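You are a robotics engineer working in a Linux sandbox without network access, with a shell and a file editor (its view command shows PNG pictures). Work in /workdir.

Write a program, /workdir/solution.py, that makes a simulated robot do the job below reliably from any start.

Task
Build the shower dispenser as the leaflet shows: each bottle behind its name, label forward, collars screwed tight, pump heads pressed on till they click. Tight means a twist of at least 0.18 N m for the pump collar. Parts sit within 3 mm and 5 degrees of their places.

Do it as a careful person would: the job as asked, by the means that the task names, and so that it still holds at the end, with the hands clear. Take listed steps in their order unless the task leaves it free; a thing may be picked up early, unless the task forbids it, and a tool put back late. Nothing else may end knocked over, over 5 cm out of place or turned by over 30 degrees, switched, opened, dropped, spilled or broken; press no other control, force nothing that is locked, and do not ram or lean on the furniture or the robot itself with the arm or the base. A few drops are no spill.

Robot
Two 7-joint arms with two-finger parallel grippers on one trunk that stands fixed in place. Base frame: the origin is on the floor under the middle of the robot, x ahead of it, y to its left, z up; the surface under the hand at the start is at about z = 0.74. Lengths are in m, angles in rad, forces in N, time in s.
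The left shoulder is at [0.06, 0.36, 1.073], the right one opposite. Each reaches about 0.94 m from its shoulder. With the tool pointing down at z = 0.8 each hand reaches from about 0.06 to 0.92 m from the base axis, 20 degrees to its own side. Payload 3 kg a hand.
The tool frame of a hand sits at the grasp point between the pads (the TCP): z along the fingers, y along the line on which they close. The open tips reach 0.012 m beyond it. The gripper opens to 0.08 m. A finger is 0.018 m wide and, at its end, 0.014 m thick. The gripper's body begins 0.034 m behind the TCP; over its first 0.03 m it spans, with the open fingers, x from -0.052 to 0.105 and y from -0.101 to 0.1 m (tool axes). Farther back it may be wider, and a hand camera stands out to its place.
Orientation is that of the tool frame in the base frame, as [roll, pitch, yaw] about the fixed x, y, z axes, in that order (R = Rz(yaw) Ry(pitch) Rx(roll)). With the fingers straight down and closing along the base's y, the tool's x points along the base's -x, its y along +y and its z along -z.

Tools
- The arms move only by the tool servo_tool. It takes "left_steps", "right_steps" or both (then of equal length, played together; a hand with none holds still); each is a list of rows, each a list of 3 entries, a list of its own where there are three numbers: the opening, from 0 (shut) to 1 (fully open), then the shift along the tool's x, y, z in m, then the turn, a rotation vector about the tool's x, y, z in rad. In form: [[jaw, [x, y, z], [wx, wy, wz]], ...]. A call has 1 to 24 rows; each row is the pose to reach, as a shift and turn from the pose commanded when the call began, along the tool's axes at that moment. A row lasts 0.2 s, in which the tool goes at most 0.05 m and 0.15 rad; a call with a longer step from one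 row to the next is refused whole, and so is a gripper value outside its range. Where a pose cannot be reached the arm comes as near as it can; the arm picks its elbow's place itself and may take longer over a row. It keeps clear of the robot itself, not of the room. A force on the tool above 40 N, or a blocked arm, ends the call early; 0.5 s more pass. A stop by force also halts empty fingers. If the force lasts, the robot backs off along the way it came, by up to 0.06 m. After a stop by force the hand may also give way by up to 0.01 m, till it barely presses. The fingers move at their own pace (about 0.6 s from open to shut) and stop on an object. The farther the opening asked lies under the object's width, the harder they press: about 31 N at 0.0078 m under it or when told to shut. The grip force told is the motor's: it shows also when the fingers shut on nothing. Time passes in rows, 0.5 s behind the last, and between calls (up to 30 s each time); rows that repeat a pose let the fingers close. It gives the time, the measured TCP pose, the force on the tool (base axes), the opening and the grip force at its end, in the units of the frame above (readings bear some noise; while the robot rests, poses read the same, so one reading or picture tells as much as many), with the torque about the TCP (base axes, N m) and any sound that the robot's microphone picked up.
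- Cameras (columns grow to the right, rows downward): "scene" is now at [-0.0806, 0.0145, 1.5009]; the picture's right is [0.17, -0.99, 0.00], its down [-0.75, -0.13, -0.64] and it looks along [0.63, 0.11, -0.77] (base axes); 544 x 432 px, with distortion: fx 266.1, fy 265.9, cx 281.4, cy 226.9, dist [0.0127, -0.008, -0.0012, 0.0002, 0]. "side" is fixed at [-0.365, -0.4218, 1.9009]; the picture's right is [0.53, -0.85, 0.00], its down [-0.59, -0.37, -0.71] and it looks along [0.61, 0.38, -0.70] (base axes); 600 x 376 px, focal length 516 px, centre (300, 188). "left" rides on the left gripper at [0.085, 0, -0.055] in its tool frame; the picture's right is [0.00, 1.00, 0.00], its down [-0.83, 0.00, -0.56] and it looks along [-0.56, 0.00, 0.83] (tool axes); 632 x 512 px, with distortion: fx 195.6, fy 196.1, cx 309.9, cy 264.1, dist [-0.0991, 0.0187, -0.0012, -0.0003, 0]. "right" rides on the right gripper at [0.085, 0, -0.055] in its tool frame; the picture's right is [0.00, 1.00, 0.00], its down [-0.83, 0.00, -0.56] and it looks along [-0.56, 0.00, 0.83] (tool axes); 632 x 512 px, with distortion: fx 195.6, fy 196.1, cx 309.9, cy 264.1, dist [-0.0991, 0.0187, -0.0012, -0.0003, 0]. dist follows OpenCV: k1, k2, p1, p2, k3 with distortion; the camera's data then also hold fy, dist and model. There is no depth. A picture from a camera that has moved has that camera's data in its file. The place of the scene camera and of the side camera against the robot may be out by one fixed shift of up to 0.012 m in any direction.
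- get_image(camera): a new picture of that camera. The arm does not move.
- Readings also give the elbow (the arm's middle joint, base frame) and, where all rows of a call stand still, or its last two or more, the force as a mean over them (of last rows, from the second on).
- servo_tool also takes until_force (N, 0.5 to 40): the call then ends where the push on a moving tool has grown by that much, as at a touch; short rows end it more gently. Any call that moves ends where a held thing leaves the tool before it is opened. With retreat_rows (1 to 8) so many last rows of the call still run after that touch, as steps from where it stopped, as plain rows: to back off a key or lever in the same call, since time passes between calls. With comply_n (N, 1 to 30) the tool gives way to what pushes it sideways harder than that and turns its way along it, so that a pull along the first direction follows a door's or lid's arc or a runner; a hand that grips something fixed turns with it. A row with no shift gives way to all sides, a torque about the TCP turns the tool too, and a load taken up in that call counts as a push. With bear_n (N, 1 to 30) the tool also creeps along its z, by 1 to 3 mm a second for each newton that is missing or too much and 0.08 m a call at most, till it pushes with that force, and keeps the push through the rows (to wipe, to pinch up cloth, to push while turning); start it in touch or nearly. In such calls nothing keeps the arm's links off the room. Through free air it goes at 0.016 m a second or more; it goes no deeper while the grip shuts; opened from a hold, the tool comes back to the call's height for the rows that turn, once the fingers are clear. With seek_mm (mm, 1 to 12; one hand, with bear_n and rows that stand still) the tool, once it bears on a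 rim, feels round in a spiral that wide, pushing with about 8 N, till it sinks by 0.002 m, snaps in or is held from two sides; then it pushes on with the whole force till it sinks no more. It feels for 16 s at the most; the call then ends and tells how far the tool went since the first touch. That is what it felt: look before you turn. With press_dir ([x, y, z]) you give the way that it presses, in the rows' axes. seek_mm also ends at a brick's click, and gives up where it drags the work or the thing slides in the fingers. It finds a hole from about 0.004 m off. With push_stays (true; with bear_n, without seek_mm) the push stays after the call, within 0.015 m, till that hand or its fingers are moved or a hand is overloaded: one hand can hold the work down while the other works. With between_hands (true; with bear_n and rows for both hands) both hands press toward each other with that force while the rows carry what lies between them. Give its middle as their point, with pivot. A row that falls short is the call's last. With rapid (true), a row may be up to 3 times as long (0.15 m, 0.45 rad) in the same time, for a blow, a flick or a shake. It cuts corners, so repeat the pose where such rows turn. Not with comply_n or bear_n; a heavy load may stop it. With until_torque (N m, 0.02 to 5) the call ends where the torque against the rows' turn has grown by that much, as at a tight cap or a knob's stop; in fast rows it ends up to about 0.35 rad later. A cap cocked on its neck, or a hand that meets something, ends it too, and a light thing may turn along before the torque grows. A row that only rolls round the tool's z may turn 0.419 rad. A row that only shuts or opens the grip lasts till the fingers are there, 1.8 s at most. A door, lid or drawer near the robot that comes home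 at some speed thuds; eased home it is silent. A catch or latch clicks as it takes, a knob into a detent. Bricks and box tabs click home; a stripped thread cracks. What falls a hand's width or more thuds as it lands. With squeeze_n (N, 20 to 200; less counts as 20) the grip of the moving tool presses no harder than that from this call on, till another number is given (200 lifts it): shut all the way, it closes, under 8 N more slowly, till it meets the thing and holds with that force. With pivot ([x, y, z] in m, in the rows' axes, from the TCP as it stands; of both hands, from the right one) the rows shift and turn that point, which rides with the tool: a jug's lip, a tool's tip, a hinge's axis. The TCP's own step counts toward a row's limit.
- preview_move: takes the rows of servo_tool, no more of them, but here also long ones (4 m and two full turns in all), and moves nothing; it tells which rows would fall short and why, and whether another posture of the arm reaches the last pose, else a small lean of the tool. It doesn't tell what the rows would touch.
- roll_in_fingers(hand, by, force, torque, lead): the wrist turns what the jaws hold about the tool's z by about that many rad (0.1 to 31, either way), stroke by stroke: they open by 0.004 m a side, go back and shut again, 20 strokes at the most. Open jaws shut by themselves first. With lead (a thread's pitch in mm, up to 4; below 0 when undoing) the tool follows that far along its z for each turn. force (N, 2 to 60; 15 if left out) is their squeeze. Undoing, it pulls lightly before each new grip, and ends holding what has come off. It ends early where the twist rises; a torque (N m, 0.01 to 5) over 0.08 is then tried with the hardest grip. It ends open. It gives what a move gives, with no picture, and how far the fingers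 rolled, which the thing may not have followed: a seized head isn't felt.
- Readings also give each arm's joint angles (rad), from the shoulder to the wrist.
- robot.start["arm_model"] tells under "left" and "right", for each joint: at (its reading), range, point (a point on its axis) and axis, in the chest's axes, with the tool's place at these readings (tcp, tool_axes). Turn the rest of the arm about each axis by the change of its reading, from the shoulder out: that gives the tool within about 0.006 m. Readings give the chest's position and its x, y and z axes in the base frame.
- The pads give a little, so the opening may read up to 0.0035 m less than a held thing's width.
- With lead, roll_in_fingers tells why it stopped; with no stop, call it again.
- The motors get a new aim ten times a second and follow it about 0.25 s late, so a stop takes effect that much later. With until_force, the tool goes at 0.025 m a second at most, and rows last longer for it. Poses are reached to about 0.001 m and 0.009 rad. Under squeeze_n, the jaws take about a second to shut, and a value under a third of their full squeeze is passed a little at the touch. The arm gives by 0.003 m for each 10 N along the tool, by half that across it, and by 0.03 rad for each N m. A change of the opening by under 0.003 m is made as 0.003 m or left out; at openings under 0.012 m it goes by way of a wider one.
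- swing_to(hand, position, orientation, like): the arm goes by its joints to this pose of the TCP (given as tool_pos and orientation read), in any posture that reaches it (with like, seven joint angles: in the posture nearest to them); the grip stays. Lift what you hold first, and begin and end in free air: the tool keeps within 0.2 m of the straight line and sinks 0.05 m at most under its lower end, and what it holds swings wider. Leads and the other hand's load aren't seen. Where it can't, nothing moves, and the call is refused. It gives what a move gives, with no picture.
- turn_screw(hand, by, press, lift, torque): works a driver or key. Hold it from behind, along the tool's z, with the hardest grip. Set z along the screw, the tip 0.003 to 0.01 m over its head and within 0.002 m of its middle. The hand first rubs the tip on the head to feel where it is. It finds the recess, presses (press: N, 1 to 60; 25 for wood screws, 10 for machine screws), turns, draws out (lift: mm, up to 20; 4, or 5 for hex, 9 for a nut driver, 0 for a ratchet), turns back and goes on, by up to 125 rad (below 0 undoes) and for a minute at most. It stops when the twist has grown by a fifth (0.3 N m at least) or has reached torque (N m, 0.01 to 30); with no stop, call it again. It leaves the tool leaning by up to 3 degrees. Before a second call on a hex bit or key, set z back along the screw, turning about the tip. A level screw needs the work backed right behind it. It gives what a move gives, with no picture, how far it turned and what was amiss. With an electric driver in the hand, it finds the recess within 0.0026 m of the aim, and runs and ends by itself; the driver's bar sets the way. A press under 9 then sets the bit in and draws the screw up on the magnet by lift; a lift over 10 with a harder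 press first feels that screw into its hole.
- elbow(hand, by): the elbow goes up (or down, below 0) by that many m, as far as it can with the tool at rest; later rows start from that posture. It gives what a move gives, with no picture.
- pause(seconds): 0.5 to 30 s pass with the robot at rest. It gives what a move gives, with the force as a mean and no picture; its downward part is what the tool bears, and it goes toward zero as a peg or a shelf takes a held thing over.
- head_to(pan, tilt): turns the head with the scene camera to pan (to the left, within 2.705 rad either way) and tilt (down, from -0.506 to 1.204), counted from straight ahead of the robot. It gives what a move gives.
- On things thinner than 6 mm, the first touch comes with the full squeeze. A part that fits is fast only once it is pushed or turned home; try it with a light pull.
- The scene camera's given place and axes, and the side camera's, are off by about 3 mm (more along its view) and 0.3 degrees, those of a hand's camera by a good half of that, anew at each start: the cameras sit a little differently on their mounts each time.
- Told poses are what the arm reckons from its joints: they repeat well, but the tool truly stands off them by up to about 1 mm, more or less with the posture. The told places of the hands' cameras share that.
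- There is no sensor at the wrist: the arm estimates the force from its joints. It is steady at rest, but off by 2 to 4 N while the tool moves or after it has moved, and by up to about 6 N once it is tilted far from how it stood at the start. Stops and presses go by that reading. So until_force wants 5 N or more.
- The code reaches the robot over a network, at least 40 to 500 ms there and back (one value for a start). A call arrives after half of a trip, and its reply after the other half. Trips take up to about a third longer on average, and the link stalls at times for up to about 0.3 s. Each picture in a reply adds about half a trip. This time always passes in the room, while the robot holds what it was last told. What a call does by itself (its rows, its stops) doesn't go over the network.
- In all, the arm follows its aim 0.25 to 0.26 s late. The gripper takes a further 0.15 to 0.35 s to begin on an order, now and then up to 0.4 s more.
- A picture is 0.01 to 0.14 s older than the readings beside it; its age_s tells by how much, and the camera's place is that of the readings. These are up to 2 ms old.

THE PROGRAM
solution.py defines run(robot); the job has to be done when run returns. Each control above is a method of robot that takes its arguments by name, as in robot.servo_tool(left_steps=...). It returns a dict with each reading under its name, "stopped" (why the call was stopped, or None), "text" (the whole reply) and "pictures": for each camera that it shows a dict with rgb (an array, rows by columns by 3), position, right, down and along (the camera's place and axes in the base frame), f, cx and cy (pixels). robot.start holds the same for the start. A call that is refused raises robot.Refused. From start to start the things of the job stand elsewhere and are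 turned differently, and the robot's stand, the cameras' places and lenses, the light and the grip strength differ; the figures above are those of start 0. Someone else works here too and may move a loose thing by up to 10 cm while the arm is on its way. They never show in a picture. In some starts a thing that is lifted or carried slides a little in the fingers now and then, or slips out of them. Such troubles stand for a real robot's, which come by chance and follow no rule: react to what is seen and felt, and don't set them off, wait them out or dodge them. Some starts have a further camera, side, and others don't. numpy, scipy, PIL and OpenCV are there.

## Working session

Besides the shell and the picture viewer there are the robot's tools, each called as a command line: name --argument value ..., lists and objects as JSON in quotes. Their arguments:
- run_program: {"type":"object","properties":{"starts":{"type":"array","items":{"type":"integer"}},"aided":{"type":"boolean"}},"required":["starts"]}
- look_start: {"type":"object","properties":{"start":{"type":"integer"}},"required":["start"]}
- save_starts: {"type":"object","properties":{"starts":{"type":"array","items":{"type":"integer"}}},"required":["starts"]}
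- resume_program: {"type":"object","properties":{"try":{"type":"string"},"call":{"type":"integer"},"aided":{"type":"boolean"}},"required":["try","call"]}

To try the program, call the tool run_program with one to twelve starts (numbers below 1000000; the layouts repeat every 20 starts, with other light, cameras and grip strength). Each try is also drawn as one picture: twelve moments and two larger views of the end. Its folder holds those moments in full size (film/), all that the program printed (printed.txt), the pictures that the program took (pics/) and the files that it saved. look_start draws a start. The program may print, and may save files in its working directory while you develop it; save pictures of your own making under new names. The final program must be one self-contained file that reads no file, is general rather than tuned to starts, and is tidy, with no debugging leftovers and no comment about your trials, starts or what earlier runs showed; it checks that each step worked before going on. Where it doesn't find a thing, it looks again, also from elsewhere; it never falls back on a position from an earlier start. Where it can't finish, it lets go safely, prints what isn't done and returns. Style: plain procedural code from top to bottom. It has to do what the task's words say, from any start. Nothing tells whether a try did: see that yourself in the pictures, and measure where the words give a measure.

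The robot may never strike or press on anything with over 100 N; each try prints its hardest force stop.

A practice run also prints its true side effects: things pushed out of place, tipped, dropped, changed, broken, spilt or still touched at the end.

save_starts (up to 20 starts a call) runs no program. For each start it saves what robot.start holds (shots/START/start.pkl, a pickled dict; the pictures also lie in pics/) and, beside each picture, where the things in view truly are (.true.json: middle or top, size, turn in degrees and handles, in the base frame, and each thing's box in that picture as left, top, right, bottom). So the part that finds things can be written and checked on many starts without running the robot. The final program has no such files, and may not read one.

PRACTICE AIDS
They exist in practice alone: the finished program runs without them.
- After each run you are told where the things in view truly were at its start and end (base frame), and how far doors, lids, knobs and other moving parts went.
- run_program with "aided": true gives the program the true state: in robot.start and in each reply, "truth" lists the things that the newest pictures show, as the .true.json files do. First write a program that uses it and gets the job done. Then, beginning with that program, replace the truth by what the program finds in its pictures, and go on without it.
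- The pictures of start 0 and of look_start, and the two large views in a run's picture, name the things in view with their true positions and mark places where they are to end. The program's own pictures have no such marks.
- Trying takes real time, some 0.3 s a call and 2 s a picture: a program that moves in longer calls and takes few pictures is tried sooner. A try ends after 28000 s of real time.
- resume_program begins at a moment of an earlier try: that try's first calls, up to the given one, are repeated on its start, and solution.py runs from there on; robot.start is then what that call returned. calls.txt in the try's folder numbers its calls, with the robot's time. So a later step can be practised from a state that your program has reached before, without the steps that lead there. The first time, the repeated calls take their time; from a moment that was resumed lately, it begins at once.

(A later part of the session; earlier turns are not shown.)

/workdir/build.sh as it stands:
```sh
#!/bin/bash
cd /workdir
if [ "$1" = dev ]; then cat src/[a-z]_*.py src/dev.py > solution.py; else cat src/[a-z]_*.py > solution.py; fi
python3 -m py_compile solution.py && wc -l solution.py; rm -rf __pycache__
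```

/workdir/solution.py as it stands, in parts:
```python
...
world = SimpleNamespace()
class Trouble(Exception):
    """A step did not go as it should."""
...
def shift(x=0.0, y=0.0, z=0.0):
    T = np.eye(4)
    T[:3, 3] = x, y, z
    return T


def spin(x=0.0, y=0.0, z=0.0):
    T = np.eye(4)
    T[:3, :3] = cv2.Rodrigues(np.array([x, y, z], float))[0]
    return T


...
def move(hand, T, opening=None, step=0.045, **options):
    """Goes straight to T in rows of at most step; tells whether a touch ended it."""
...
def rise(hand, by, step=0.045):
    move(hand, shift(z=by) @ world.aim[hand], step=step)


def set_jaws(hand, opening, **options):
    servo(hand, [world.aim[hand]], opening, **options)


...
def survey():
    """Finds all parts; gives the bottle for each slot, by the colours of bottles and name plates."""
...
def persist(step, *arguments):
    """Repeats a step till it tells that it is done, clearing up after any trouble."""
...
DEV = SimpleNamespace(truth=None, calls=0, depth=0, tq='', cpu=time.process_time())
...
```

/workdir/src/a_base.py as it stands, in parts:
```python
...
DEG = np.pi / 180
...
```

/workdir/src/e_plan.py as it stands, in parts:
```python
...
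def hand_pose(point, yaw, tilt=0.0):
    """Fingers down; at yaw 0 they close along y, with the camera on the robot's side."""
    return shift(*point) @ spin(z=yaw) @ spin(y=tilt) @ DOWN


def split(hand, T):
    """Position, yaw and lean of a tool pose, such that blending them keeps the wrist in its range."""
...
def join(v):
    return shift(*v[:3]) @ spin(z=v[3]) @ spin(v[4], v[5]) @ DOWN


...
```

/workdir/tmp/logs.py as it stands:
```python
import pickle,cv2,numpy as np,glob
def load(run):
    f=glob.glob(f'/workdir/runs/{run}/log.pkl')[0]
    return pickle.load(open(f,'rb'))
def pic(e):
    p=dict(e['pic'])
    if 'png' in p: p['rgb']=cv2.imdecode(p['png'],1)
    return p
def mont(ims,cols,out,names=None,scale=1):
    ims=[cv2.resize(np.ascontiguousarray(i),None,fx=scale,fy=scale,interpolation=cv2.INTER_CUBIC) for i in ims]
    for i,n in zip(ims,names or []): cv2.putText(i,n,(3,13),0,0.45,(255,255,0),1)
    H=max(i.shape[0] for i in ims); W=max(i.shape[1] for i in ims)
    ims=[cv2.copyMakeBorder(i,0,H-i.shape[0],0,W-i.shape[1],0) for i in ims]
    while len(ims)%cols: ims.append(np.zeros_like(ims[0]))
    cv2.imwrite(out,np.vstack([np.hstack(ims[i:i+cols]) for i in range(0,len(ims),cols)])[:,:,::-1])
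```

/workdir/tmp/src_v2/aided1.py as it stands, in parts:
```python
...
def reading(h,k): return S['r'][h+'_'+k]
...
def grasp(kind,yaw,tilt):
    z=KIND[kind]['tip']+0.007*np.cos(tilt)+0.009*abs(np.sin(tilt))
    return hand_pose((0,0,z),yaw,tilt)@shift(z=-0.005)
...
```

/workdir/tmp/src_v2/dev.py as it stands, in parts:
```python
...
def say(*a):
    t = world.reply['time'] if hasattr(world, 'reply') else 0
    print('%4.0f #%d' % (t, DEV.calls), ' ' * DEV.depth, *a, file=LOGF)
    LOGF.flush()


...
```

```bash
cd /workdir && cat > tmp/inj_topple.py <<'E'

# ---- practice: topple one bottle, then stop once the bottles are in
_pick = pick
def pick(thing, grasp):
    _pick(thing, grasp)
    if not hasattr(DEV, 'rng'):
        DEV.rng = np.random.default_rng(int(world.robot.start['left_tool_pos'][0] * 1e4)); DEV.k = DEV.rng.integers(3)
    DEV.k -= 1
    if DEV.k == -1:
        h = grasp.hand
        rise(h, 0.035, 0.016); T0 = world.aim[h]
        a = DEV.rng.uniform(-np.pi, np.pi)
        T1 = shift(*T0[:3, 3]) @ spin(z=DEV.rng.uniform(-.5, .5)) @ spin(0.5 * np.cos(a) * 0.5, 0.55 * np.sign(np.sin(a))) @ shift(*-T0[:3, 3]) @ T0
        move(h, T1, step=0.02); set_jaws(h, 0.06); rise(h, 0.06); move(h, shift(z=0.06) @ T0, 0)
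        raise Trouble('INJECTED drop')
def build(undone):
    persist(install_bottles, survey())
    undone.remove('bottles')
E
./build.sh dev && cat tmp/inj_topple.py >> solution.py
```

```text
1632 solution.py
```

run_program --starts '[42,49,50,51,52,53]' --aided true

```text
start 42: the program ran to its end; ended at 184 s after 124 calls; force stops 0; side effects: none; picture: runs/020_start42/film.png
truly, at the start (base frame, m): locking bar middle [0.62, 0.05, 0.764], turned -90.0 degrees; square shampoo bottle middle [0.72, 0.3, 0.81], turned -90.0 degrees; dispenser pump middle [0.82, -0.13, 0.808], turned -90.0 degrees; square conditioner bottle middle [0.82, 0.23, 0.81], turned -90.0 degrees; dispenser pump middle [0.82, -0.19, 0.808], turned -90.0 degrees; square shower gel bottle middle [0.832, 0.355, 0.81], turned 2.0 degrees; dispenser pump middle [0.82, -0.25, 0.808], turned -90.0 degrees; pump collar middle [0.73, -0.125, 0.759], turned -90.0 degrees; pump head middle [0.636, -0.125, 0.761], turned -90.0 degrees; pump collar middle [0.739, -0.184, 0.759], turned -84.0 degrees; pump head middle [0.636, -0.191, 0.761], turned -90.0 degrees; pump collar middle [0.739, -0.274, 0.759], turned -63.0 degrees; pump head middle [0.636, -0.257, 0.761], turned -90.0 degrees; letter box lock of flat 8 middle [0.492, -0.56, 0.99], turned to 0.0 degrees (shut 0.0, open 90.0); letter box lock of flat 6 middle [0.492, -0.56, 1.115], turned to 0.0 degrees (shut 0.0, open 90.0); letter flap of flat 8 middle [0.592, -0.546, 1.04], turned to -0.0 degrees (shut 0.0, open 80.0)
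truly, at the end (base frame, m): locking bar middle [0.62, 0.05, 0.764], turned -90.0 degrees; square shampoo bottle middle [0.76, 0.118, 0.817], turned -91.0 degrees; dispenser pump middle [0.82, -0.13, 0.808], turned -90.0 degrees; square conditioner bottle middle [0.76, 0.05, 0.817], turned -89.0 degrees; dispenser pump middle [0.82, -0.19, 0.808], turned -90.0 degrees; square shower gel bottle middle [0.761, -0.018, 0.817], turned -90.0 degrees; dispenser pump middle [0.82, -0.25, 0.808], turned -90.0 degrees; pump collar middle [0.73, -0.125, 0.759], turned -90.0 degrees; pump head middle [0.636, -0.125, 0.761], turned -90.0 degrees; pump collar middle [0.739, -0.184, 0.759], turned -84.0 degrees; pump head middle [0.636, -0.191, 0.761], turned -90.0 degrees; pump collar middle [0.739, -0.274, 0.759], turned -63.0 degrees; pump head middle [0.636, -0.257, 0.761], turned -90.0 degrees; letter flap of flat 8 middle [0.592, -0.546, 1.04], turned to -0.0 degrees (shut 0.0, open 80.0); letter box door of flat 8 middle [0.592, -0.546, 1.007], turned to 0.0 degrees (shut 0.0, open 88.0); letter box door of flat 6 middle [0.592, -0.546, 1.132], turned to 0.0 degrees (shut 0.0, open 88.0)
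truly, parts that move: letter box lock of flat 8 turns from 0 (shut) to 90 (open) degrees: 0 at the start, 0 to 0 on the way, 0 at the end; letter box lock of flat 6 turns from 0 (shut) to 90 (open) degrees: 0 at the start, 0 to 0 on the way, 0 at the end; letter flap of flat 8 turns from 0 (shut) to 80 (open) degrees: -0 at the start, -0 to -0 on the way, -0 at the end; letter box door of flat 7 turns from 0 (shut) to 88 (open) degrees: 0 at the start, 0 to 0 on the way, 0 at the end; letter box door of flat 8 turns from 0 (shut) to 88 (open) degrees: 0 at the start, 0 to 0 on the way, 0 at the end; letter box door of flat 6 turns from 0 (shut) to 88 (open) degrees: 0 at the start, 0 to 0 on the way, 0 at the end

start 49: the program ran to its end; ended at 200 s after 121 calls; force stops 0; side effects: none; picture: runs/020_start49/film.png
truly, at the start (base frame, m): locking bar middle [0.42, -0.05, 0.764], turned -90.0 degrees; square shampoo bottle middle [0.52, 0.2, 0.81], turned -90.0 degrees; dispenser pump middle [0.62, -0.23, 0.808], turned -90.0 degrees; square conditioner bottle middle [0.62, 0.13, 0.81], turned -90.0 degrees; dispenser pump middle [0.62, -0.29, 0.808], turned -90.0 degrees; square shower gel bottle middle [0.606, 0.257, 0.81], turned -123.0 degrees; dispenser pump middle [0.62, -0.35, 0.808], turned -90.0 degrees; pump collar middle [0.53, -0.225, 0.759], turned -90.0 degrees; pump head middle [0.462, -0.229, 0.761], turned 6.0 degrees; pump collar middle [0.521, -0.306, 0.759], turned 14.0 degrees; pump head middle [0.461, -0.282, 0.761], turned 176.0 degrees; pump collar middle [0.53, -0.357, 0.759], turned -90.0 degrees; pump head middle [0.436, -0.357, 0.761], turned -90.0 degrees; dispenser caddy middle [0.56, -0.05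, 0.817], turned -90.0 degrees; letter box lock of flat 5 middle [0.562, -0.66, 1.115], turned to 0.0 degrees (shut 0.0, open 90.0); letter box door of flat 6 middle [0.392, -0.646, 1.132], turned to 0.0 degrees (shut 0.0, open 88.0)
truly, at the end (base frame, m): locking bar middle [0.42, -0.05, 0.764], turned -90.0 degrees; square shampoo bottle middle [0.56, 0.018, 0.817], turned -89.0 degrees; dispenser pump middle [0.62, -0.23, 0.808], turned -90.0 degrees; square conditioner bottle middle [0.56, -0.05, 0.817], turned -89.0 degrees; dispenser pump middle [0.62, -0.29, 0.808], turned -90.0 degrees; square shower gel bottle middle [0.56, -0.118, 0.817], turned -89.0 degrees; dispenser pump middle [0.62, -0.35, 0.808], turned -90.0 degrees; pump collar middle [0.53, -0.225, 0.759], turned -90.0 degrees; pump head middle [0.462, -0.229, 0.761], turned 6.0 degrees; pump collar middle [0.521, -0.306, 0.759], turned 14.0 degrees; pump head middle [0.461, -0.282, 0.761], turned 176.0 degrees; pump collar middle [0.53, -0.357, 0.759], turned -90.0 degrees; pump head middle [0.436, -0.357, 0.761], turned -90.0 degrees; letter flap of flat 8 middle [0.392, -0.646, 1.04], turned to -0.0 degrees (shut 0.0, open 80.0); letter box door of flat 8 middle [0.392, -0.646, 1.007], turned to 0.0 degrees (shut 0.0, open 88.0); letter box door of flat 6 middle [0.392, -0.646, 1.132], turned to 0.0 degrees (shut 0.0, open 88.0)
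truly, parts that move: letter box lock of flat 5 turns from 0 (shut) to 90 (open) degrees: 0 at the start, 0 to 0 on the way, 0 at the end; letter box door of flat 6 turns from 0 (shut) to 88 (open) degrees: 0 at the start, 0 to 0 on the way, 0 at the end; letter flap of flat 8 turns from 0 (shut) to 80 (open) degrees: -0 at the start, -0 to -0 on the way, -0 at the end; letter box lock of flat 7 turns from 0 (shut) to 90 (open) degrees: 0 at the start, 0 to 0 on the way, 0 at the end; letter flap of flat 7 turns from 0 (shut) to 80 (open) degrees: -0 at the start, -0 to -0 on the way, -0 at the end; letter box door of flat 8 turns from 0 (shut) to 88 (open) degrees: 0 at the start, 0 to 0 on the way, 0 at the end

start 50: the program ran to its end; ended at 284 s after 169 calls; force stops 0; side effects: none; picture: runs/020_start50/film.png
truly, at the start (base frame, m): locking bar middle [0.52, 0.15, 0.764], turned -90.0 degrees; square shampoo bottle middle [0.62, 0.4, 0.81], turned -90.0 degrees; dispenser pump middle [0.72, -0.03, 0.808], turned -90.0 degrees; square conditioner bottle middle [0.731, 0.328, 0.81], turned 77.0 degrees; dispenser pump middle [0.72, -0.09, 0.808], turned -90.0 degrees; square shower gel bottle middle [0.72, 0.44, 0.81], turned -90.0 degrees; dispenser pump middle [0.72, -0.15, 0.808], turned -90.0 degrees; pump collar middle [0.63, -0.025, 0.759], turned -90.0 degrees; pump head middle [0.536, -0.025, 0.761], turned -90.0 degrees; pump collar middle [0.63, -0.091, 0.759], turned -90.0 degrees; pump head middle [0.565, -0.108, 0.761], turned 97.0 degrees; pump collar middle [0.641, -0.172, 0.759], turned -120.0 degrees; pump head middle [0.54, -0.167, 0.761], turned -94.0 degrees; letter box lock of flat 7 middle [0.662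, -0.46, 0.99], turned to 0.0 degrees (shut 0.0, open 90.0); letter box door of flat 7 middle [0.762, -0.446, 1.007], turned to 0.0 degrees (shut 0.0, open 88.0); letter flap of flat 7 middle [0.762, -0.446, 1.04], turned to -0.0 degrees (shut 0.0, open 80.0)
truly, at the end (base frame, m): locking bar middle [0.52, 0.15, 0.764], turned -90.0 degrees; square shampoo bottle middle [0.66, 0.218, 0.817], turned -89.0 degrees; dispenser pump middle [0.72, -0.03, 0.808], turned -90.0 degrees; square conditioner bottle middle [0.66, 0.151, 0.817], turned -90.0 degrees; dispenser pump middle [0.72, -0.09, 0.808], turned -90.0 degrees; square shower gel bottle middle [0.66, 0.082, 0.817], turned -89.0 degrees; dispenser pump middle [0.72, -0.15, 0.808], turned -90.0 degrees; pump collar middle [0.63, -0.025, 0.759], turned -90.0 degrees; pump head middle [0.536, -0.025, 0.761], turned -90.0 degrees; pump collar middle [0.63, -0.091, 0.759], turned -90.0 degrees; pump head middle [0.565, -0.108, 0.761], turned 97.0 degrees; pump collar middle [0.641, -0.172, 0.759], turned -120.0 degrees; pump head middle [0.54, -0.167, 0.761], turned -94.0 degrees; letter flap of flat 8 middle [0.492, -0.446, 1.04], turned to -0.0 degrees (shut 0.0, open 80.0); letter box door of flat 8 middle [0.492, -0.446, 1.007], turned to 0.0 degrees (shut 0.0, open 88.0); letter box door of flat 6 middle [0.492, -0.446, 1.132], turned to 0.0 degrees (shut 0.0, open 88.0)
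truly, parts that move: letter box lock of flat 7 turns from 0 (shut) to 90 (open) degrees: 0 at the start, 0 to 0 on the way, 0 at the end; letter box door of flat 7 turns from 0 (shut) to 88 (open) degrees: 0 at the start, 0 to 0 on the way, 0 at the end; letter flap of flat 7 turns from 0 (shut) to 80 (open) degrees: -0 at the start, -0 to -0 on the way, -0 at the end; letter flap of flat 8 turns from 0 (shut) to 80 (open) degrees: -0 at the start, -0 to -0 on the way, -0 at the end; letter box door of flat 8 turns from 0 (shut) to 88 (open) degrees: 0 at the start, 0 to 0 on the way, 0 at the end; letter box door of flat 6 turns from 0 (shut) to 88 (open) degrees: 0 at the start, 0 to 0 on the way, 0 at the end

start 51: the program ran to its end; ended at 242 s after 142 calls; force stops 0; side effects: none; picture: runs/020_start51/film.png
truly, at the start (base frame, m): locking bar middle [0.52, 0.1, 0.764], turned -90.0 degrees; square shampoo bottle middle [0.624, 0.316, 0.81], turned -69.0 degrees; dispenser pump middle [0.72, -0.08, 0.808], turned -90.0 degrees; square conditioner bottle middle [0.701, 0.282, 0.81], turned -113.0 degrees; dispenser pump middle [0.72, -0.14, 0.808], turned -90.0 degrees; square shower gel bottle middle [0.706, 0.368, 0.81], turned -146.0 degrees; dispenser pump middle [0.72, -0.2, 0.808], turned -90.0 degrees; pump collar middle [0.63, -0.075, 0.759], turned -90.0 degrees; pump head middle [0.536, -0.075, 0.761], turned -90.0 degrees; pump collar middle [0.63, -0.141, 0.759], turned -90.0 degrees; pump head middle [0.536, -0.141, 0.761], turned -90.0 degrees; pump collar middle [0.63, -0.207, 0.759], turned -90.0 degrees; pump head middle [0.536, -0.207, 0.761], turned -90.0 degrees; letter flap of flat 8 middle [0.492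, -0.496, 1.04], turned to -0.0 degrees (shut 0.0, open 80.0); letter box door of flat 8 middle [0.492, -0.496, 1.007], turned to 0.0 degrees (shut 0.0, open 88.0); letter box door of flat 6 middle [0.492, -0.496, 1.132], turned to 0.0 degrees (shut 0.0, open 88.0)
truly, at the end (base frame, m): locking bar middle [0.52, 0.1, 0.764], turned -90.0 degrees; square shampoo bottle middle [0.66, 0.168, 0.817], turned -91.0 degrees; dispenser pump middle [0.72, -0.08, 0.808], turned -90.0 degrees; square conditioner bottle middle [0.66, 0.1, 0.817], turned -90.0 degrees; dispenser pump middle [0.72, -0.14, 0.808], turned -90.0 degrees; square shower gel bottle middle [0.66, 0.032, 0.817], turned -90.0 degrees; dispenser pump middle [0.72, -0.2, 0.808], turned -90.0 degrees; pump collar middle [0.63, -0.075, 0.759], turned -90.0 degrees; pump head middle [0.536, -0.075, 0.761], turned -90.0 degrees; pump collar middle [0.63, -0.141, 0.759], turned -90.0 degrees; pump head middle [0.536, -0.141, 0.761], turned -90.0 degrees; pump collar middle [0.63, -0.207, 0.759], turned -90.0 degrees; pump head middle [0.536, -0.207, 0.761], turned -90.0 degrees; letter flap of flat 8 middle [0.492, -0.496, 1.04], turned to -0.0 degrees (shut 0.0, open 80.0); letter box door of flat 8 middle [0.492, -0.496, 1.007], turned to 0.0 degrees (shut 0.0, open 88.0); letter box door of flat 6 middle [0.492, -0.496, 1.132], turned to 0.0 degrees (shut 0.0, open 88.0)
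truly, parts that move: letter flap of flat 8 turns from 0 (shut) to 80 (open) degrees: -0 at the start, -0 to -0 on the way, -0 at the end; letter box door of flat 8 turns from 0 (shut) to 88 (open) degrees: 0 at the start, 0 to 0 on the way, 0 at the end; letter box door of flat 6 turns from 0 (shut) to 88 (open) degrees: 0 at the start, 0 to 0 on the way, 0 at the end; letter box door of flat 7 turns from 0 (shut) to 88 (open) degrees: 0 at the start, 0 to 0 on the way, 0 at the end; letter flap of flat 7 turns from 0 (shut) to 80 (open) degrees: -0 at the start, -0 to -0 on the way, -0 at the end

start 52: the program ran to its end; ended at 253 s after 136 calls; force stops 0; side effects: none; picture: runs/020_start52/film.png
truly, at the start (base frame, m): locking bar middle [0.47, 0.05, 0.764], turned -90.0 degrees; square shampoo bottle middle [0.57, 0.3, 0.81], turned -90.0 degrees; dispenser pump middle [0.67, -0.13, 0.808], turned -90.0 degrees; square conditioner bottle middle [0.67, 0.23, 0.81], turned -90.0 degrees; dispenser pump middle [0.67, -0.19, 0.808], turned -90.0 degrees; square shower gel bottle middle [0.67, 0.34, 0.81], turned -90.0 degrees; dispenser pump middle [0.67, -0.25, 0.808], turned -90.0 degrees; pump collar middle [0.58, -0.125, 0.759], turned -90.0 degrees; pump head middle [0.486, -0.125, 0.761], turned -90.0 degrees; pump collar middle [0.593, -0.185, 0.759], turned -156.0 degrees; pump head middle [0.498, -0.171, 0.761], turned -124.0 degrees; pump collar middle [0.58, -0.257, 0.759], turned -90.0 degrees; pump head middle [0.486, -0.257, 0.761], turned -90.0 degrees; letter flap of flat 8 middle [0.442, -0.546, 1.04], turned to -0.0 degrees (shut 0.0, open 80.0); letter box door of flat 8 middle [0.442, -0.546, 1.007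], turned to 0.0 degrees (shut 0.0, open 88.0); letter box door of flat 6 middle [0.442, -0.546, 1.132], turned to 0.0 degrees (shut 0.0, open 88.0)
truly, at the end (base frame, m): locking bar middle [0.47, 0.05, 0.764], turned -90.0 degrees; square shampoo bottle middle [0.61, 0.119, 0.817], turned -90.0 degrees; dispenser pump middle [0.67, -0.13, 0.808], turned -90.0 degrees; square conditioner bottle middle [0.61, 0.051, 0.817], turned -90.0 degrees; dispenser pump middle [0.67, -0.19, 0.808], turned -90.0 degrees; square shower gel bottle middle [0.61, -0.018, 0.817], turned -89.0 degrees; dispenser pump middle [0.67, -0.25, 0.808], turned -90.0 degrees; pump collar middle [0.58, -0.125, 0.759], turned -90.0 degrees; pump head middle [0.486, -0.125, 0.761], turned -90.0 degrees; pump collar middle [0.593, -0.185, 0.759], turned -156.0 degrees; pump head middle [0.498, -0.171, 0.761], turned -124.0 degrees; pump collar middle [0.58, -0.257, 0.759], turned -90.0 degrees; pump head middle [0.486, -0.257, 0.761], turned -90.0 degrees; letter flap of flat 8 middle [0.442, -0.546, 1.04], turned to -0.0 degrees (shut 0.0, open 80.0); letter box door of flat 8 middle [0.442, -0.546, 1.007], turned to 0.0 degrees (shut 0.0, open 88.0); letter box door of flat 6 middle [0.442, -0.546, 1.132], turned to 0.0 degrees (shut 0.0, open 88.0)
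truly, parts that move: letter flap of flat 8 turns from 0 (shut) to 80 (open) degrees: -0 at the start, -0 to -0 on the way, -0 at the end; letter box door of flat 8 turns from 0 (shut) to 88 (open) degrees: 0 at the start, 0 to 0 on the way, 0 at the end; letter box door of flat 6 turns from 0 (shut) to 88 (open) degrees: 0 at the start, 0 to 0 on the way, 0 at the end; letter box lock of flat 7 turns from 0 (shut) to 90 (open) degrees: 0 at the start, 0 to 0 on the way, 0 at the end; letter flap of flat 7 turns from 0 (shut) to 80 (open) degrees: -0 at the start, -0 to -0 on the way, -0 at the end

start 53: the program ran to its end; ended at 280 s after 152 calls; force stops 0; side effects: none; picture: runs/020_start53/film.png
truly, at the start (base frame, m): locking bar middle [0.57, 0.05, 0.764], turned -90.0 degrees; square shampoo bottle middle [0.67, 0.3, 0.81], turned -90.0 degrees; dispenser pump middle [0.77, -0.13, 0.808], turned -90.0 degrees; square conditioner bottle middle [0.77, 0.23, 0.81], turned -90.0 degrees; dispenser pump middle [0.77, -0.19, 0.808], turned -90.0 degrees; square shower gel bottle middle [0.758, 0.331, 0.81], turned 162.0 degrees; dispenser pump middle [0.77, -0.25, 0.808], turned -90.0 degrees; pump collar middle [0.68, -0.125, 0.759], turned -90.0 degrees; pump head middle [0.615, -0.102, 0.761], turned 139.0 degrees; pump collar middle [0.68, -0.191, 0.759], turned -90.0 degrees; pump head middle [0.586, -0.191, 0.761], turned -90.0 degrees; pump collar middle [0.693, -0.272, 0.759], turned -60.0 degrees; pump head middle [0.586, -0.257, 0.761], turned -90.0 degrees; letter flap of flat 8 middle [0.542, -0.546, 1.04], turned to -0.0 degrees (shut 0.0, open 80.0); letter box door of flat 8 middle [0.542, -0.546, 1.007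], turned to 0.0 degrees (shut 0.0, open 88.0); letter box door of flat 6 middle [0.542, -0.546, 1.132], turned to 0.0 degrees (shut 0.0, open 88.0)
truly, at the end (base frame, m): locking bar middle [0.57, 0.05, 0.764], turned -90.0 degrees; square shampoo bottle middle [0.71, 0.119, 0.817], turned -90.0 degrees; dispenser pump middle [0.77, -0.13, 0.808], turned -90.0 degrees; square conditioner bottle middle [0.71, 0.05, 0.817], turned -89.0 degrees; dispenser pump middle [0.77, -0.19, 0.808], turned -90.0 degrees; square shower gel bottle middle [0.71, -0.018, 0.817], turned -89.0 degrees; dispenser pump middle [0.77, -0.25, 0.808], turned -90.0 degrees; pump collar middle [0.68, -0.125, 0.759], turned -90.0 degrees; pump head middle [0.615, -0.102, 0.761], turned 139.0 degrees; pump collar middle [0.68, -0.191, 0.759], turned -90.0 degrees; pump head middle [0.586, -0.191, 0.761], turned -90.0 degrees; pump collar middle [0.693, -0.272, 0.759], turned -60.0 degrees; pump head middle [0.586, -0.257, 0.761], turned -90.0 degrees; letter flap of flat 8 middle [0.542, -0.546, 1.04], turned to -0.0 degrees (shut 0.0, open 80.0); letter box door of flat 8 middle [0.542, -0.546, 1.007], turned to 0.0 degrees (shut 0.0, open 88.0); letter box door of flat 6 middle [0.542, -0.546, 1.132], turned to 0.0 degrees (shut 0.0, open 88.0)
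truly, parts that move: letter flap of flat 8 turns from 0 (shut) to 80 (open) degrees: -0 at the start, -0 to -0 on the way, -0 at the end; letter box door of flat 8 turns from 0 (shut) to 88 (open) degrees: 0 at the start, 0 to 0 on the way, 0 at the end; letter box door of flat 6 turns from 0 (shut) to 88 (open) degrees: 0 at the start, 0 to 0 on the way, 0 at the end
```

```bash
cd /workdir && python3 tmp/sum.py '020_*'; grep -A70 INJECTED runs/020_start50/log.txt | grep -v caddy | cut -c1-150 | head -70
```

```text
===== 020_start42 184 #124  END cpu 29
  [bottle 1] 98 #56  NOTE left hand out of reach, approached as far as the arm can row 6 (row 6: the arm is stretched; short by 0.001 m and 0.105 rad)
  [bottle 1] 100 #56  TROUBLE the arm does not reach
  [bottle 1] 102 #58  NOTE left hand out of reach, approached as far as the arm can row 3 (row 3: the arm is stretched; short by 0.007 m and 0.0 rad)
  [bottle 1] 103 #58  TROUBLE the arm does not reach
  [bottle 1] 104 #60  NOTE left hand out of reach, approached as far as the arm can row 2 (row 2: the arm is stretched; short by 0.016 m and 0.0 rad)
  [bottle 1] 105 #60  TROUBLE the arm does not reach
  [bottle 1] 107 #62  NOTE left hand out of reach, approached as far as the arm can row 2 (row 2: the arm is stretched; short by 0.016 m and 0.0 rad)
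  [bottle 1] 108 #62  TROUBLE the arm does not reach
  [bottle 1] 109 #64  NOTE left hand out of reach, approached as far as the arm can row 2 (row 2: the arm is stretched; short by 0.016 m and 0.0 rad)
  [bottle 1] 110 #64  TROUBLE the arm does not reach
  [bottle 1] 112 #66  NOTE left hand out of reach, approached as far as the arm can row 2 (row 2: the arm is stretched; short by 0.011 m and 0.0 rad)
  [bottle 1] 113 #66  TROUBLE the arm does not reach
  [bottle 1] 114 #68  NOTE left hand out of reach, approached as far as the arm can row 2 (row 2: the arm is stretched; short by 0.011 m and 0.0 rad)
  [bottle 1] 115 #68  TROUBLE the arm does not reach
    clicks 0
===== 020_start49 200 #121  END cpu 30
  [bottle 0] 83 #41  TROUBLE INJECTED drop
  [bottle 0] 85 #42  LOSE bottle
  [bottle 0] 94 #49  locate bottle ['(-11.1 313.0 0.1 y151 l0.1)']
    clicks 0
===== 020_start50 284 #169  END cpu 49
  [bottle 0] 79 #37  held change [0.4 0.3 0.2] [ 0.  -0.3 -4.7] err [ 1.5 -0.7  0.1] y-1 true tilt 0
  [bottle 1] 112 #61  TROUBLE INJECTED drop
  [bottle 1] 113 #62  LOSE bottle
  [bottle 1] 122 #69  locate bottle ['(39.0 167.3 17.8 y148 l89.2)']
  [bottle 1] 160 #93  RELAY (-102.2 164.7 18.7 y73 l90.0)
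  [bottle 1] 201 #116  NOT YET bottle (-102.8 164.7 19.9 y81 l90.7) err [-44.3 -37.3  19.7] y-139 true tilt 90 cpu 44
  [bottle 1] 201 #116  RELAY (-60.0 200.0 0.0 y40 l0.0)
  [bottle 1] 231 #131  held change [-2.2  0.5  1.2] [ 0.2  2.6 -0.9] err [-1.4 -0.7  2.4] y1 true tilt 1
  [bottle 1] 245 #143  NOT YET bottle (-59.0 200.9 0.2 y39 l0.5) err [-0.4 -1.1  0. ] y-0 true tilt 0 cpu 48
    clicks 0
===== 020_start51 242 #142  END cpu 37
  [bottle 2] 145 #83  TROUBLE INJECTED drop
  [bottle 2] 147 #84  LOSE bottle
  [bottle 2] 156 #91  locate bottle ['(-0.7 205.8 15.6 y13 l88.4)']
  [bottle 2] 166 #94  RELAY (-15.0 250.0 0.0 y40 l0.0)
  [bottle 2] 203 #116  NOT YET bottle (-15.1 250.0 -0.0 y40 l0.0) err [-0.1 -0.1 -0.5] y-1 true tilt 0 cpu 36
    clicks 0
===== 020_start52 253 #136  END cpu 71
  [bottle 2] 133 #79  TROUBLE INJECTED drop
  [bottle 2] 135 #80  LOSE bottle
  [bottle 2] 144 #87  locate bottle ['None']
  [bottle 2] 204 #107  locate bottle ['(12.5 278.3 0.2 y8 l0.4)', '(-0.1 -68.7 6.9 y0 l0.1)', '(0.1 0.4 7.4 y0 l0.1)']
  [bottle 2] 204 #107  locate bar ['(-140.1 0.1 7.8 y0 l0.2)']
  [bottle 2] 204 #107  locate pump ['(59.8 -240.1 4.3 y0 l0.1)', '(60.0 -180.1 4.2 y0 l0.1)', '(59.8 -300.1 4.3 y0 l0.1)']
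  [bottle 2] 204 #107  locate collar ['(-30.1 -175.2 -0.1 y-0 l0.2)', '(-17.4 -235.1 0.1 y-0 l0.2)', '(-30.3 -307.0 0.2 y-0 l0.1)']
  [bottle 2] 204 #107  locate head ['(-115.3 -307.2 0.1 y0 l0.1)', '(-115.3 -175.1 0.1 y0 l0.1)', '(-105.4 -226.0 0.1 y-34 l0.1)']
    clicks 0
===== 020_start53 280 #152  END cpu 38
  [bottle 2] 149 #80  TROUBLE INJECTED drop
  [bottle 2] 151 #81  LOSE bottle
  [bottle 2] 161 #88  locate bottle ['(-24.0 278.2 18.4 y-125 l90.3)']
  [bottle 2] 171 #91  RELAY (-60.0 300.0 0.0 y-40 l0.0)
  [bottle 2] 213 #113  NOT YET bottle (-59.9 299.8 0.4 y-40 l0.0) err [ 0.1 -0.2  0.4] y-0 true tilt 0 cpu 36
  [bottle 2] 213 #114  NOTE the left forearm leant on something, up to 17 N
  [bottle 2] 213 #114  NOTE stops so far 1
  [bottle 2] 217 #114  TROUBLE stopped in row 13 (left hand): the arm was blocked (forearm on something outside); the commanded pose is now the measured one
  [bottle 2] 217 #115  NOTE the left forearm leant on something, up to 9 N
  [bottle 2] 217 #115  NOTE stops so far 1
  [bottle 2] 219 #116  NOTE the left forearm leant on something, up to 11 N
  [bottle 2] 219 #116  NOTE stops so far 1
  [bottle 2] 220 #117  NOTE stops so far 1
  [bottle 2] 223 #118  NOTE stops so far 1
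  [bottle 2] 225 #120  NOTE stops so far 1
  [bottle 2] 228 #121  NOTE stops so far 1
  [bottle 2] 230 #123  NOTE the left forearm leant on something, up to 56 N
  [bottle 2] 230 #123  NOTE hardest press of base, trunk or arm so far 55 N
  [bottle 2] 230 #123  NOTE stops so far 2
  [bottle 2] 235 #123  TROUBLE stopped in row 2 (left hand): the arm was blocked; the commanded pose is now the measured one
  [bottle 2] 235 #124  NOTE hardest press of base, trunk or arm so far 55 N
  [bottle 2] 235 #124  NOTE stops so far 2
  [bottle 2] 236 #125  NOTE hardest press of base, trunk or arm so far 55 N
  [bottle 2] 236 #125  NOTE stops so far 2
  [bottle 2] 238 #126  NOTE hardest press of base, trunk or arm so far 55 N
  [bottle 2] 238 #126  NOTE stops so far 2
  [bottle 2] 240 #127  NOTE hardest press of base, trunk or arm so far 55 N
  [bottle 2] 240 #127  NOTE stops so far 2
  [bottle 2] 242 #129  NOTE hardest press of base, trunk or arm so far 55 N
  [bottle 2] 242 #129  NOTE stops so far 2
  [bottle 2] 245 #130  NOTE hardest press of base, trunk or arm so far 55 N
  [bottle 2] 245 #130  NOTE stops so far 2
  [bottle 2] 247 #132  NOTE hardest press of base, trunk or arm so far 55 N
  [bottle 2] 247 #132  NOTE stops so far 2
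  [bottle 2] 251 #133  NOTE hardest press of base, trunk or arm so far 55 N
  [bottle 2] 251 #133  NOTE stops so far 2
  [bottle 2] 252 #135  NOTE hardest press of base, trunk or arm so far 55 N
  [bottle 2] 252 #135  NOTE stops so far 2
  [bottle 2] 254 #136  NOTE hardest press of base, trunk or arm so far 55 N
  [bottle 2] 254 #136  NOTE stops so far 2
  [bottle 2] 257 #137  NOTE hardest press of base, trunk or arm so far 55 N
  [bottle 2] 257 #137  NOTE stops so far 2
  [bottle 2] 260 #138  NOTE hardest press of base, trunk or arm so far 55 N
  [bottle 2] 260 #138  NOTE stops so far 2
  [bottle 2] 260 #139  NOTE hardest press of base, trunk or arm so far 55 N
  [bottle 2] 260 #139  NOTE stops so far 2
  [bottle 2] 262 #141  NOTE hardest press of base, trunk or arm so far 55 N
  [bottle 2] 262 #141  NOTE stops so far 2
  [bottle 2] 265 #142  NOTE hardest press of base, trunk or arm so far 55 N
  [bottle 2] 265 #142  NOTE stops so far 2
  [bottle 2] 266 #144  NOTE hardest press of base, trunk or arm so far 55 N
  [bottle 2] 266 #144  NOTE stops so far 2
  [bottle 2] 268 #145  NOTE hardest press of base, trunk or arm so far 55 N
  [bottle 2] 268 #145  NOTE stops so far 2
  [bottle 2] 270 #146  NOTE hardest press of base, trunk or arm so far 55 N
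  [bottle 2] 270 #146  NOTE stops so far 2
  [bottle 2] 272 #147  NOTE hardest press of base, trunk or arm so far 55 N
  [bottle 2] 272 #147  NOTE stops so far 2
  [bottle 2] 273 #148  NOTE hardest press of base, trunk or arm so far 55 N
  [bottle 2] 273 #148  NOTE stops so far 2
  [bottle 2] 274 #150  NOTE hardest press of base, trunk or arm so far 55 N
  [bottle 2] 274 #150  NOTE stops so far 2
  [bottle 2] 277 #151  NOTE hardest press of base, trunk or arm so far 55 N
  [bottle 2] 277 #151  NOTE stops so far 2
  [bottle 2] 278 #152  NOTE hardest press of base, trunk or arm so far 55 N
  [bottle 2] 278 #152  NOTE stops so far 2
    clicks 0
 112 #61  TROUBLE INJECTED drop
 113 #62  LOSE bottle
 122 #69  locate bottle ['(39.0 167.3 17.8 y148 l89.2)']
 131 #72  == install bottle 2 (-40.0 250.4 0.2 y-0 l0.1)
 131 #72  pick left cost 0.1 tilt 0 yaw -45 open 50 (-0.0 68.0 7.0 y0 l0.0)
 135 #75  hover (-40.0 249.7 0.2 y0 l0.2) err [ 0.6 -0.3  0.1] y0 true tilt 0
 142 #79  picked open 25.2 37.8
 149 #84  held change [0.2 0.1 0.1] [-0.  -0.1 -0. ] err [1.7 0.1 0.3] y-1 true tilt 1
 153 #87  held change [ 0.3 -0.3 -0. ] [-0.1 -0.1  0.1] err [ 1.2 -0.8 -0.2] y-2 true tilt 0
 156 #89  lowered dz 0.5 [0.2, 0.6, -0.2]
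 160 #93  seen (1.0 67.6 6.6 y-1 l0.1) 0.68 err [ 1.4 -0.5 -0.6] y-2 true tilt 0
 160 #93  INSTALLED bottle (1.0 67.6 6.6 y-1 l0.1) err [ 1.4 -0.5 -0.6] y-2 true tilt 0 cpu 33
 160 #93  == install bottle 1 (39.0 167.3 17.8 y148 l89.2)
 160 #93  RELAY (-102.2 164.7 18.7 y73 l90.0)
 160 #93  pick left cost 5.1 tilt 90 yaw 170 open 50 (-102.2 164.7 18.7 y73 l90.0)
 175 #97  hover (39.4 167.8 20.3 y18 l91.0) err [-55.1  15.6  20.1] y-147 true tilt 90
 182 #101  picked open 24.4 37.9
 190 #107  held change [-0.1  0.2  0. ] [0.2 0.  0.3] err [-43.5 -36.6  19.7] y81 true tilt 90
 194 #110  held change [ 0. -0. -0.] [-0.   0.   0.1] err [-43.8 -37.4  19.9] y85 true tilt 90
 197 #112  lowered dz 0.8 [-0.6, 1.0, 0.5]
 201 #116  seen (-102.8 164.7 19.9 y81 l90.7) 0.79 err [-44.3 -37.3  19.7] y-139 true tilt 90
 201 #116  NOT YET bottle (-102.8 164.7 19.9 y81 l90.7) err [-44.3 -37.3  19.7] y-139 true tilt 90 cpu 44
 201 #116  == install bottle 1 (-102.8 164.7 19.9 y81 l90.7)
 201 #116  RELAY (-60.0 200.0 0.0 y40 l0.0)
 201 #116  pick left cost 5.7 tilt 45 yaw -170 open 50 (-60.0 200.0 0.0 y40 l0.0)
 210 #121  hover (-102.6 165.0 18.2 y-107 l89.0) err [-44.1 -37.   18. ] y33 true tilt 90
 217 #125  picked open 24.7 38.0
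 231 #131  held change [-2.2  0.5  1.2] [ 0.2  2.6 -0.9] err [-1.4 -0.7  2.4] y1 true tilt 1
 234 #134  held change [-0.1  0.2  0. ] [ 0.1  0.  -0.2] err [0.6 0.5 2.4] y0 true tilt 3
 237 #137  held change [-0.  -0.4 -0. ] [-0.2  0.   0.2] err [ 0.7 -0.2  2.4] y1 true tilt 4
 241 #139  lowered dz 2.7 [2.1, 0.1, -0.3]
 245 #143  seen (-59.0 200.9 0.2 y39 l0.5) 0.71 err [-0.4 -1.1  0. ] y-0 true tilt 0
 245 #143  NOT YET bottle (-59.0 200.9 0.2 y39 l0.5) err [-0.4 -1.1  0. ] y-0 true tilt 0 cpu 48
 245 #143  == install bottle 1 (-59.0 200.9 0.2 y39 l0.5)
 245 #143  pick left cost 0.3 tilt 0 yaw -60 open 50 (-0.0 -0.1 7.0 y-0 l0.0)
 253 #148  hover (-58.3 201.2 0.2 y39 l0.3) err [ 0.3 -0.8  0. ] y0 true tilt 0
 260 #152  picked open 26.0 38.7
 267 #157  held change [-0.4 -0.3  0.1] [-0.1  0.1  1. ] err [ 0.4 -1.3  0.5] y1 true tilt 0
 271 #160  held change [ 0.1 -0.1  0. ] [-0.1 -0.  -1.2] err [ 0.5 -0.6  0.7] y-0 true tilt 0
 275 #162  lowered dz 0.0 [0.9, 0.3, 0.7]
 278 #166  seen (0.1 0.2 7.3 y-0 l0.1) 0.74 err [ 0.5 -0.9  0.2] y-0 true tilt 0
 278 #166  INSTALLED bottle (0.1 0.2 7.3 y-0 l0.1) err [ 0.5 -0.9  0.2] y-0 true tilt 0 cpu 49
 284 #169  END cpu 49
```

```bash
cd /workdir && sed -i "s/if not k.startswith((\(.*\)'heard'))/if not k.startswith((\1'heard', 'stops so', 'hardest'))/" src/dev.py && cat > tmp/v1.py <<'E'
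from h import *
L=load('020_start53')
for e in L:
    if 'call' in e and 88<=e['n']<=127 and e['call']=='servo_tool':
        r=e['r']; T=shift(*r['left_tool_pos']); T[:3,:3]=Rotation.from_euler('xyz',r['left_orientation']).as_matrix()
        s=split('left',T)
        print(e['n'],s[:3],np.round(s[3:]/DEG),'elbow',r['left_elbow'],'q',np.array(r['left_joint angles']))
E
cd tmp; python3 v1.py; ls ../runs/020_start53/film
```

```text
89 [0.71 0.05 0.95] [ 0.  0. -0.] elbow [0.29, 0.2453, 1.2739] q [ 0.48  0.65 -0.04  1.43  0.02  1.06  0.44]
92 [0.58 0.3  0.92] [ 14.   1. -35.] elbow [0.1769, 0.291, 1.3699] q [ 1.11  0.26 -1.14  2.44 -1.48 -0.05  1.8 ]
93 [0.58 0.3  0.82] [ 14.   1. -35.] elbow [0.2492, 0.4719, 1.3151] q [-0.83  0.55  0.87  2.37 -2.08  0.53  2.06]
96 [0.58 0.3  0.77] [ 14.  -0. -35.] elbow [0.2741, 0.5191, 1.2619] q [-0.88  0.78  0.9   2.33 -2.24  0.68  2.08]
99 [0.58 0.3  0.77] [ 14.  -0. -35.] elbow [0.2742, 0.519, 1.2621] q [-0.88  0.78  0.9   2.33 -2.24  0.67  2.08]
100 [0.58 0.3  1.01] [ 14.  -0. -35.] elbow [0.121, 0.495, 1.3642] q [-1.72  0.47  1.83  2.49 -1.43  0.59  1.44]
101 [0.65 0.35 1.01] [-40.  -0.  55.] elbow [0.3611, 0.3808, 1.1989] q [-0.29  1.01  0.94  1.03 -1.    2.35 -0.29]
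102 [0.65 0.35 1.01] [-40.  -0.  55.] elbow [0.3601, 0.3819, 1.1991] q [-0.3   1.01  0.94  1.03 -1.    2.34 -0.29]
105 [0.65 0.35 0.89] [-40.  -0.  55.] elbow [0.374, 0.3971, 1.1549] q [-0.33  1.16  0.93  1.11 -1.04  2.19 -0.19]
108 [0.65 0.35 0.89] [-40.  -0.  55.] elbow [0.374, 0.3971, 1.1549] q [-0.33  1.16  0.93  1.12 -1.04  2.19 -0.18]
109 [0.65 0.35 0.86] [-40.  -0.  55.] elbow [0.377, 0.3951, 1.1409] q [-0.31  1.19  0.9   1.11 -1.04  2.15 -0.18]
110 [0.65 0.35 0.86] [-40.  -0.  55.] elbow [0.377, 0.3951, 1.1409] q [-0.31  1.19  0.9   1.11 -1.04  2.15 -0.18]
111 [0.65 0.35 0.91] [-40.  -0.  55.] elbow [0.3701, 0.395, 1.1679] q [-0.32  1.11  0.91  1.13 -1.01  2.2  -0.2 ]
114 [0.65 0.35 0.92] [-85.   0.   0.] elbow [0.2458, 0.588, 1.214] q [-1.17  1.07  1.41  1.97 -1.15  1.25 -0.79]
116 [0.65 0.35 0.95] [-85.   0.   0.] elbow [0.2389, 0.584, 1.2301] q [-1.19  1.02  1.47  1.96 -1.09  1.29 -0.81]
117 [0.71 0.05 0.95] [0. 0. 0.] elbow [0.3581, 0.369, 1.2071] q [-0.28  1.03  1.13  1.36 -0.92  1.32  0.88]
120 [0.65 0.35 0.91] [-85.   0.   0.] elbow [0.2469, 0.5859, 1.2161] q [-1.16  1.05  1.39  1.98 -1.14  1.23 -0.79]
123 [0.65 0.35 0.88] [-86.   1.   0.] elbow [0.255, 0.574, 1.2252] q [-1.11  0.99  1.27  2.   -1.12  1.1  -0.81]
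125 [0.65 0.35 0.95] [-86.   1.  -0.] elbow [0.2339, 0.5689, 1.254] q [-1.18  0.92  1.41  1.98 -1.01  1.2  -0.86]
126 [0.71 0.05 0.95] [0. 0. 0.] elbow [0.35, 0.357, 1.223] q [-0.23  0.95  1.01  1.38 -0.81  1.27  0.84]
00_0s.png
01_20s.png
02_40s.png
03_74s.png
04_91s.png
05_109s.png
06_128s.png
07_152s.png
08_180s.png
09_204s.png
10_242s.png
11_280s.png
```

View /workdir/runs/020_start53/film.png

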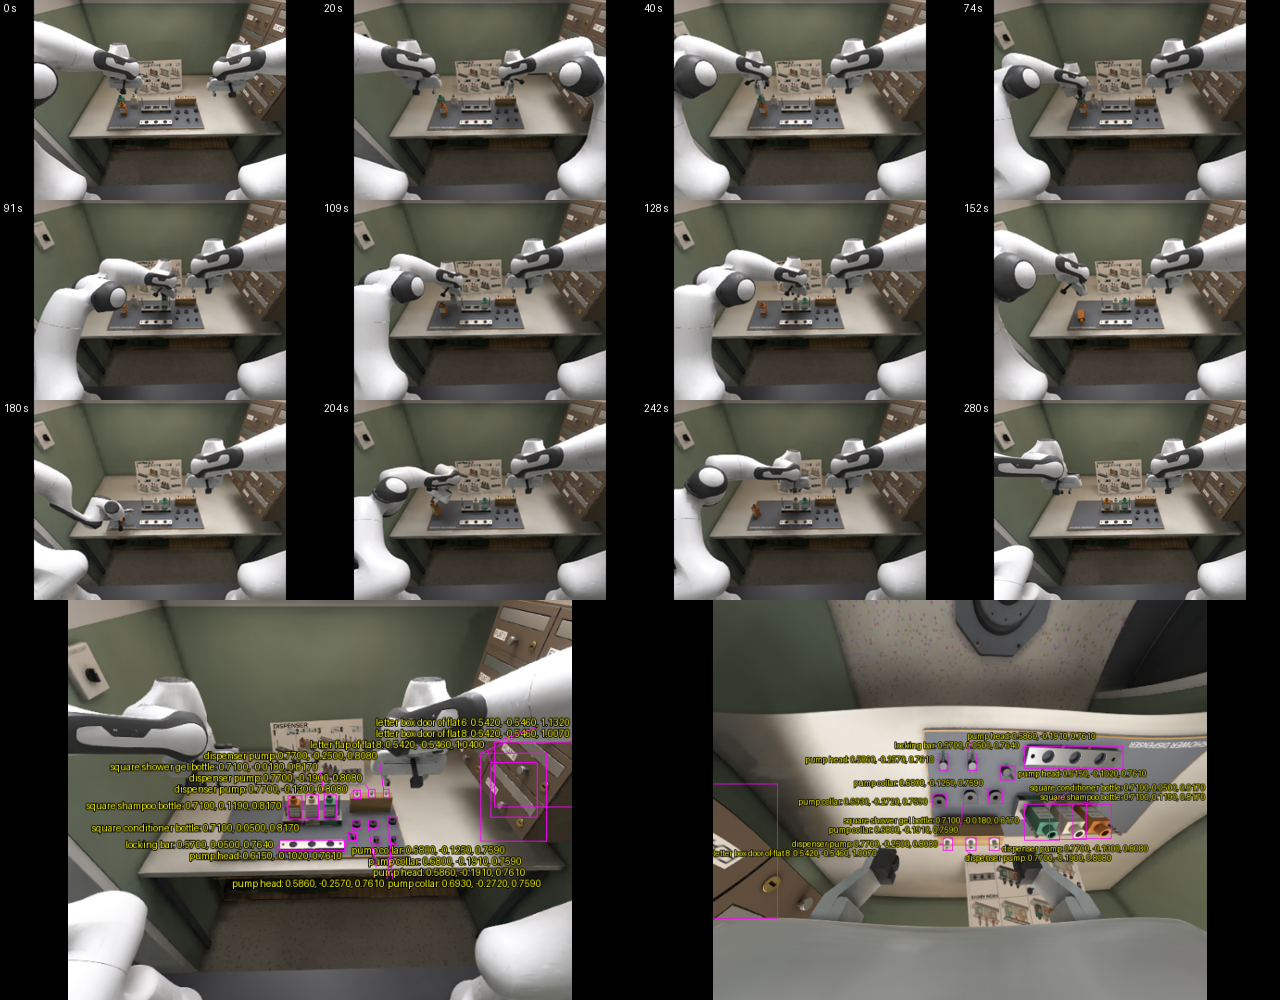

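```bash
cd /workdir && python3 - <<'E'
import pickle
s=pickle.load(open('shots/0/start.pkl','rb'))
m=s['arm_model']['left']
print(m if not isinstance(m,dict) else {k:v for k,v in m.items()})
E
cat tmp/resume.py
cat > tmp/exp.py <<'E'
def experiment(robot):
    h='left'
    def show(tag):
        say(tag, np.round(reading(h,'tool_pos'),4).tolist(), np.round(reading(h,'elbow'),3).tolist(), np.round(reading(h,'joint angles'),2).tolist())
    show('start')
    world.reply=robot.elbow(hand=h,by=0.3); show('up'); say(world.reply['text'][:400])
    A=split(h,world.aim[h]); B=split(h,hand_pose(A[:3],-85*DEG))
    for k in (1,2,3):
        move(h,join(A+(B-A)*k/3)); show('moved')
        world.reply=robot.elbow(hand=h,by=0.3); show('up')
    world.reply=robot.elbow(hand=h,by=0.3); show('up again')
E
python3 tmp/resume.py 020_start53 113 tmp/exp.py
```

```text
{'at': [0.08447, -0.03211, 0.04643, 2.07275, 0.0014, 1.10095, 0.1295], 'range': [[-2.86234, 2.86234], [-1.72788, 1.72788], [-2.86234, 2.86234], [0.10472, 3.03687], [-2.86234, 2.86234], [-0.57596, 3.12414], [-3.64774, 2.07694]], 'point': [[0.06, 0.36, 0.0], [0.06, 0.36, 0.0], [0.0499, 0.3609, 0.3158], [0.1317, 0.3501, 0.3185], [0.5082, 0.3008, 0.2181], [0.5082, 0.3008, 0.2181], [0.5954, 0.2894, 0.1111]], 'axis': [[0.0, 0.0, -1.0], [0.0843, 0.9964, 0.0], [0.0319, -0.0027, -0.9995], [0.1304, 0.9915, 0.0015], [-0.8841, 0.1156, 0.4528], [0.1297, 0.9916, 0.0002], [0.0001, -0.0002, 1.0]], 'slides': [False, False, False, False, False, False, False], 'tcp': [0.5954, 0.2894, 0.0111], 'tool_axes': [[-1.0, 0.0006, 0.0001], [0.0006, 1.0, 0.0002], [-0.0001, 0.0002, -1.0]]}
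"""resume.py RUN CALL experiment.py : builds a solution.py that restores the world at that call and runs experiment(robot)"""
import sys,base64,glob
sys.path.insert(0,'/workdir/tmp')
from logs import *
run,n,exp=sys.argv[1],int(sys.argv[2]),sys.argv[3]
L=load(run); P=[e for e in L if 'pic' in e]
e=[e for e in P if e['n']<=n][-1]; nxt=([x for x in P if x['n']>n] or [e])[0]
def plain(x):
    if isinstance(x,np.ndarray): return ('A',x.tolist())
    if isinstance(x,dict): return {k:plain(v) for k,v in x.items()}
    if isinstance(x,list): return [plain(v) for v in x]
    if isinstance(x,np.generic): return x.item()
    return x
S=plain({k:e.get(k) for k in('kit','caddy','mount','bias','things','held','in_hand','hand','origin')})
src=''.join(open(f).read() for f in sorted(glob.glob('/workdir/src/[a-z]_*.py')))+open('/workdir/src/dev.py').read()
src+='''
STATE=%r
def unplain(x):
    if isinstance(x,tuple): return np.array(x[1])
    if isinstance(x,dict): return {k:unplain(v) for k,v in x.items()}
    if isinstance(x,list): return [unplain(v) for v in x]
    return x
def _run(robot):
    S=unplain(STATE); DEV.calls=%d
    r=robot.pause(seconds=0.5)
    things=[SimpleNamespace(**{'seat':None,**t}) for t in S['things']]
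    bias=S['bias'] or {h:np.eye(4) for h in HANDS}
    vars(world).update(robot=robot,reply=r,kit=S['kit'],caddy=S['kit'] if S['caddy'] is None else S['caddy'],busy=S['hand'],mount=S['mount'],bias=bias,correction=dict(bias),things=things,in_hand=S['in_hand'],origin=S['origin'],
        held=next((t for t,h in zip(things,S['held']) if h),None),opening={h:0 if r[h+'_grip_force']>5 else r[h+'_opening'] for h in HANDS})
    world.aim={h:tool_pose(h) for h in HANDS}
    experiment(robot)
'''%(S,n)+open(exp).read()
open('/workdir/solution.py','w').write(src)
```

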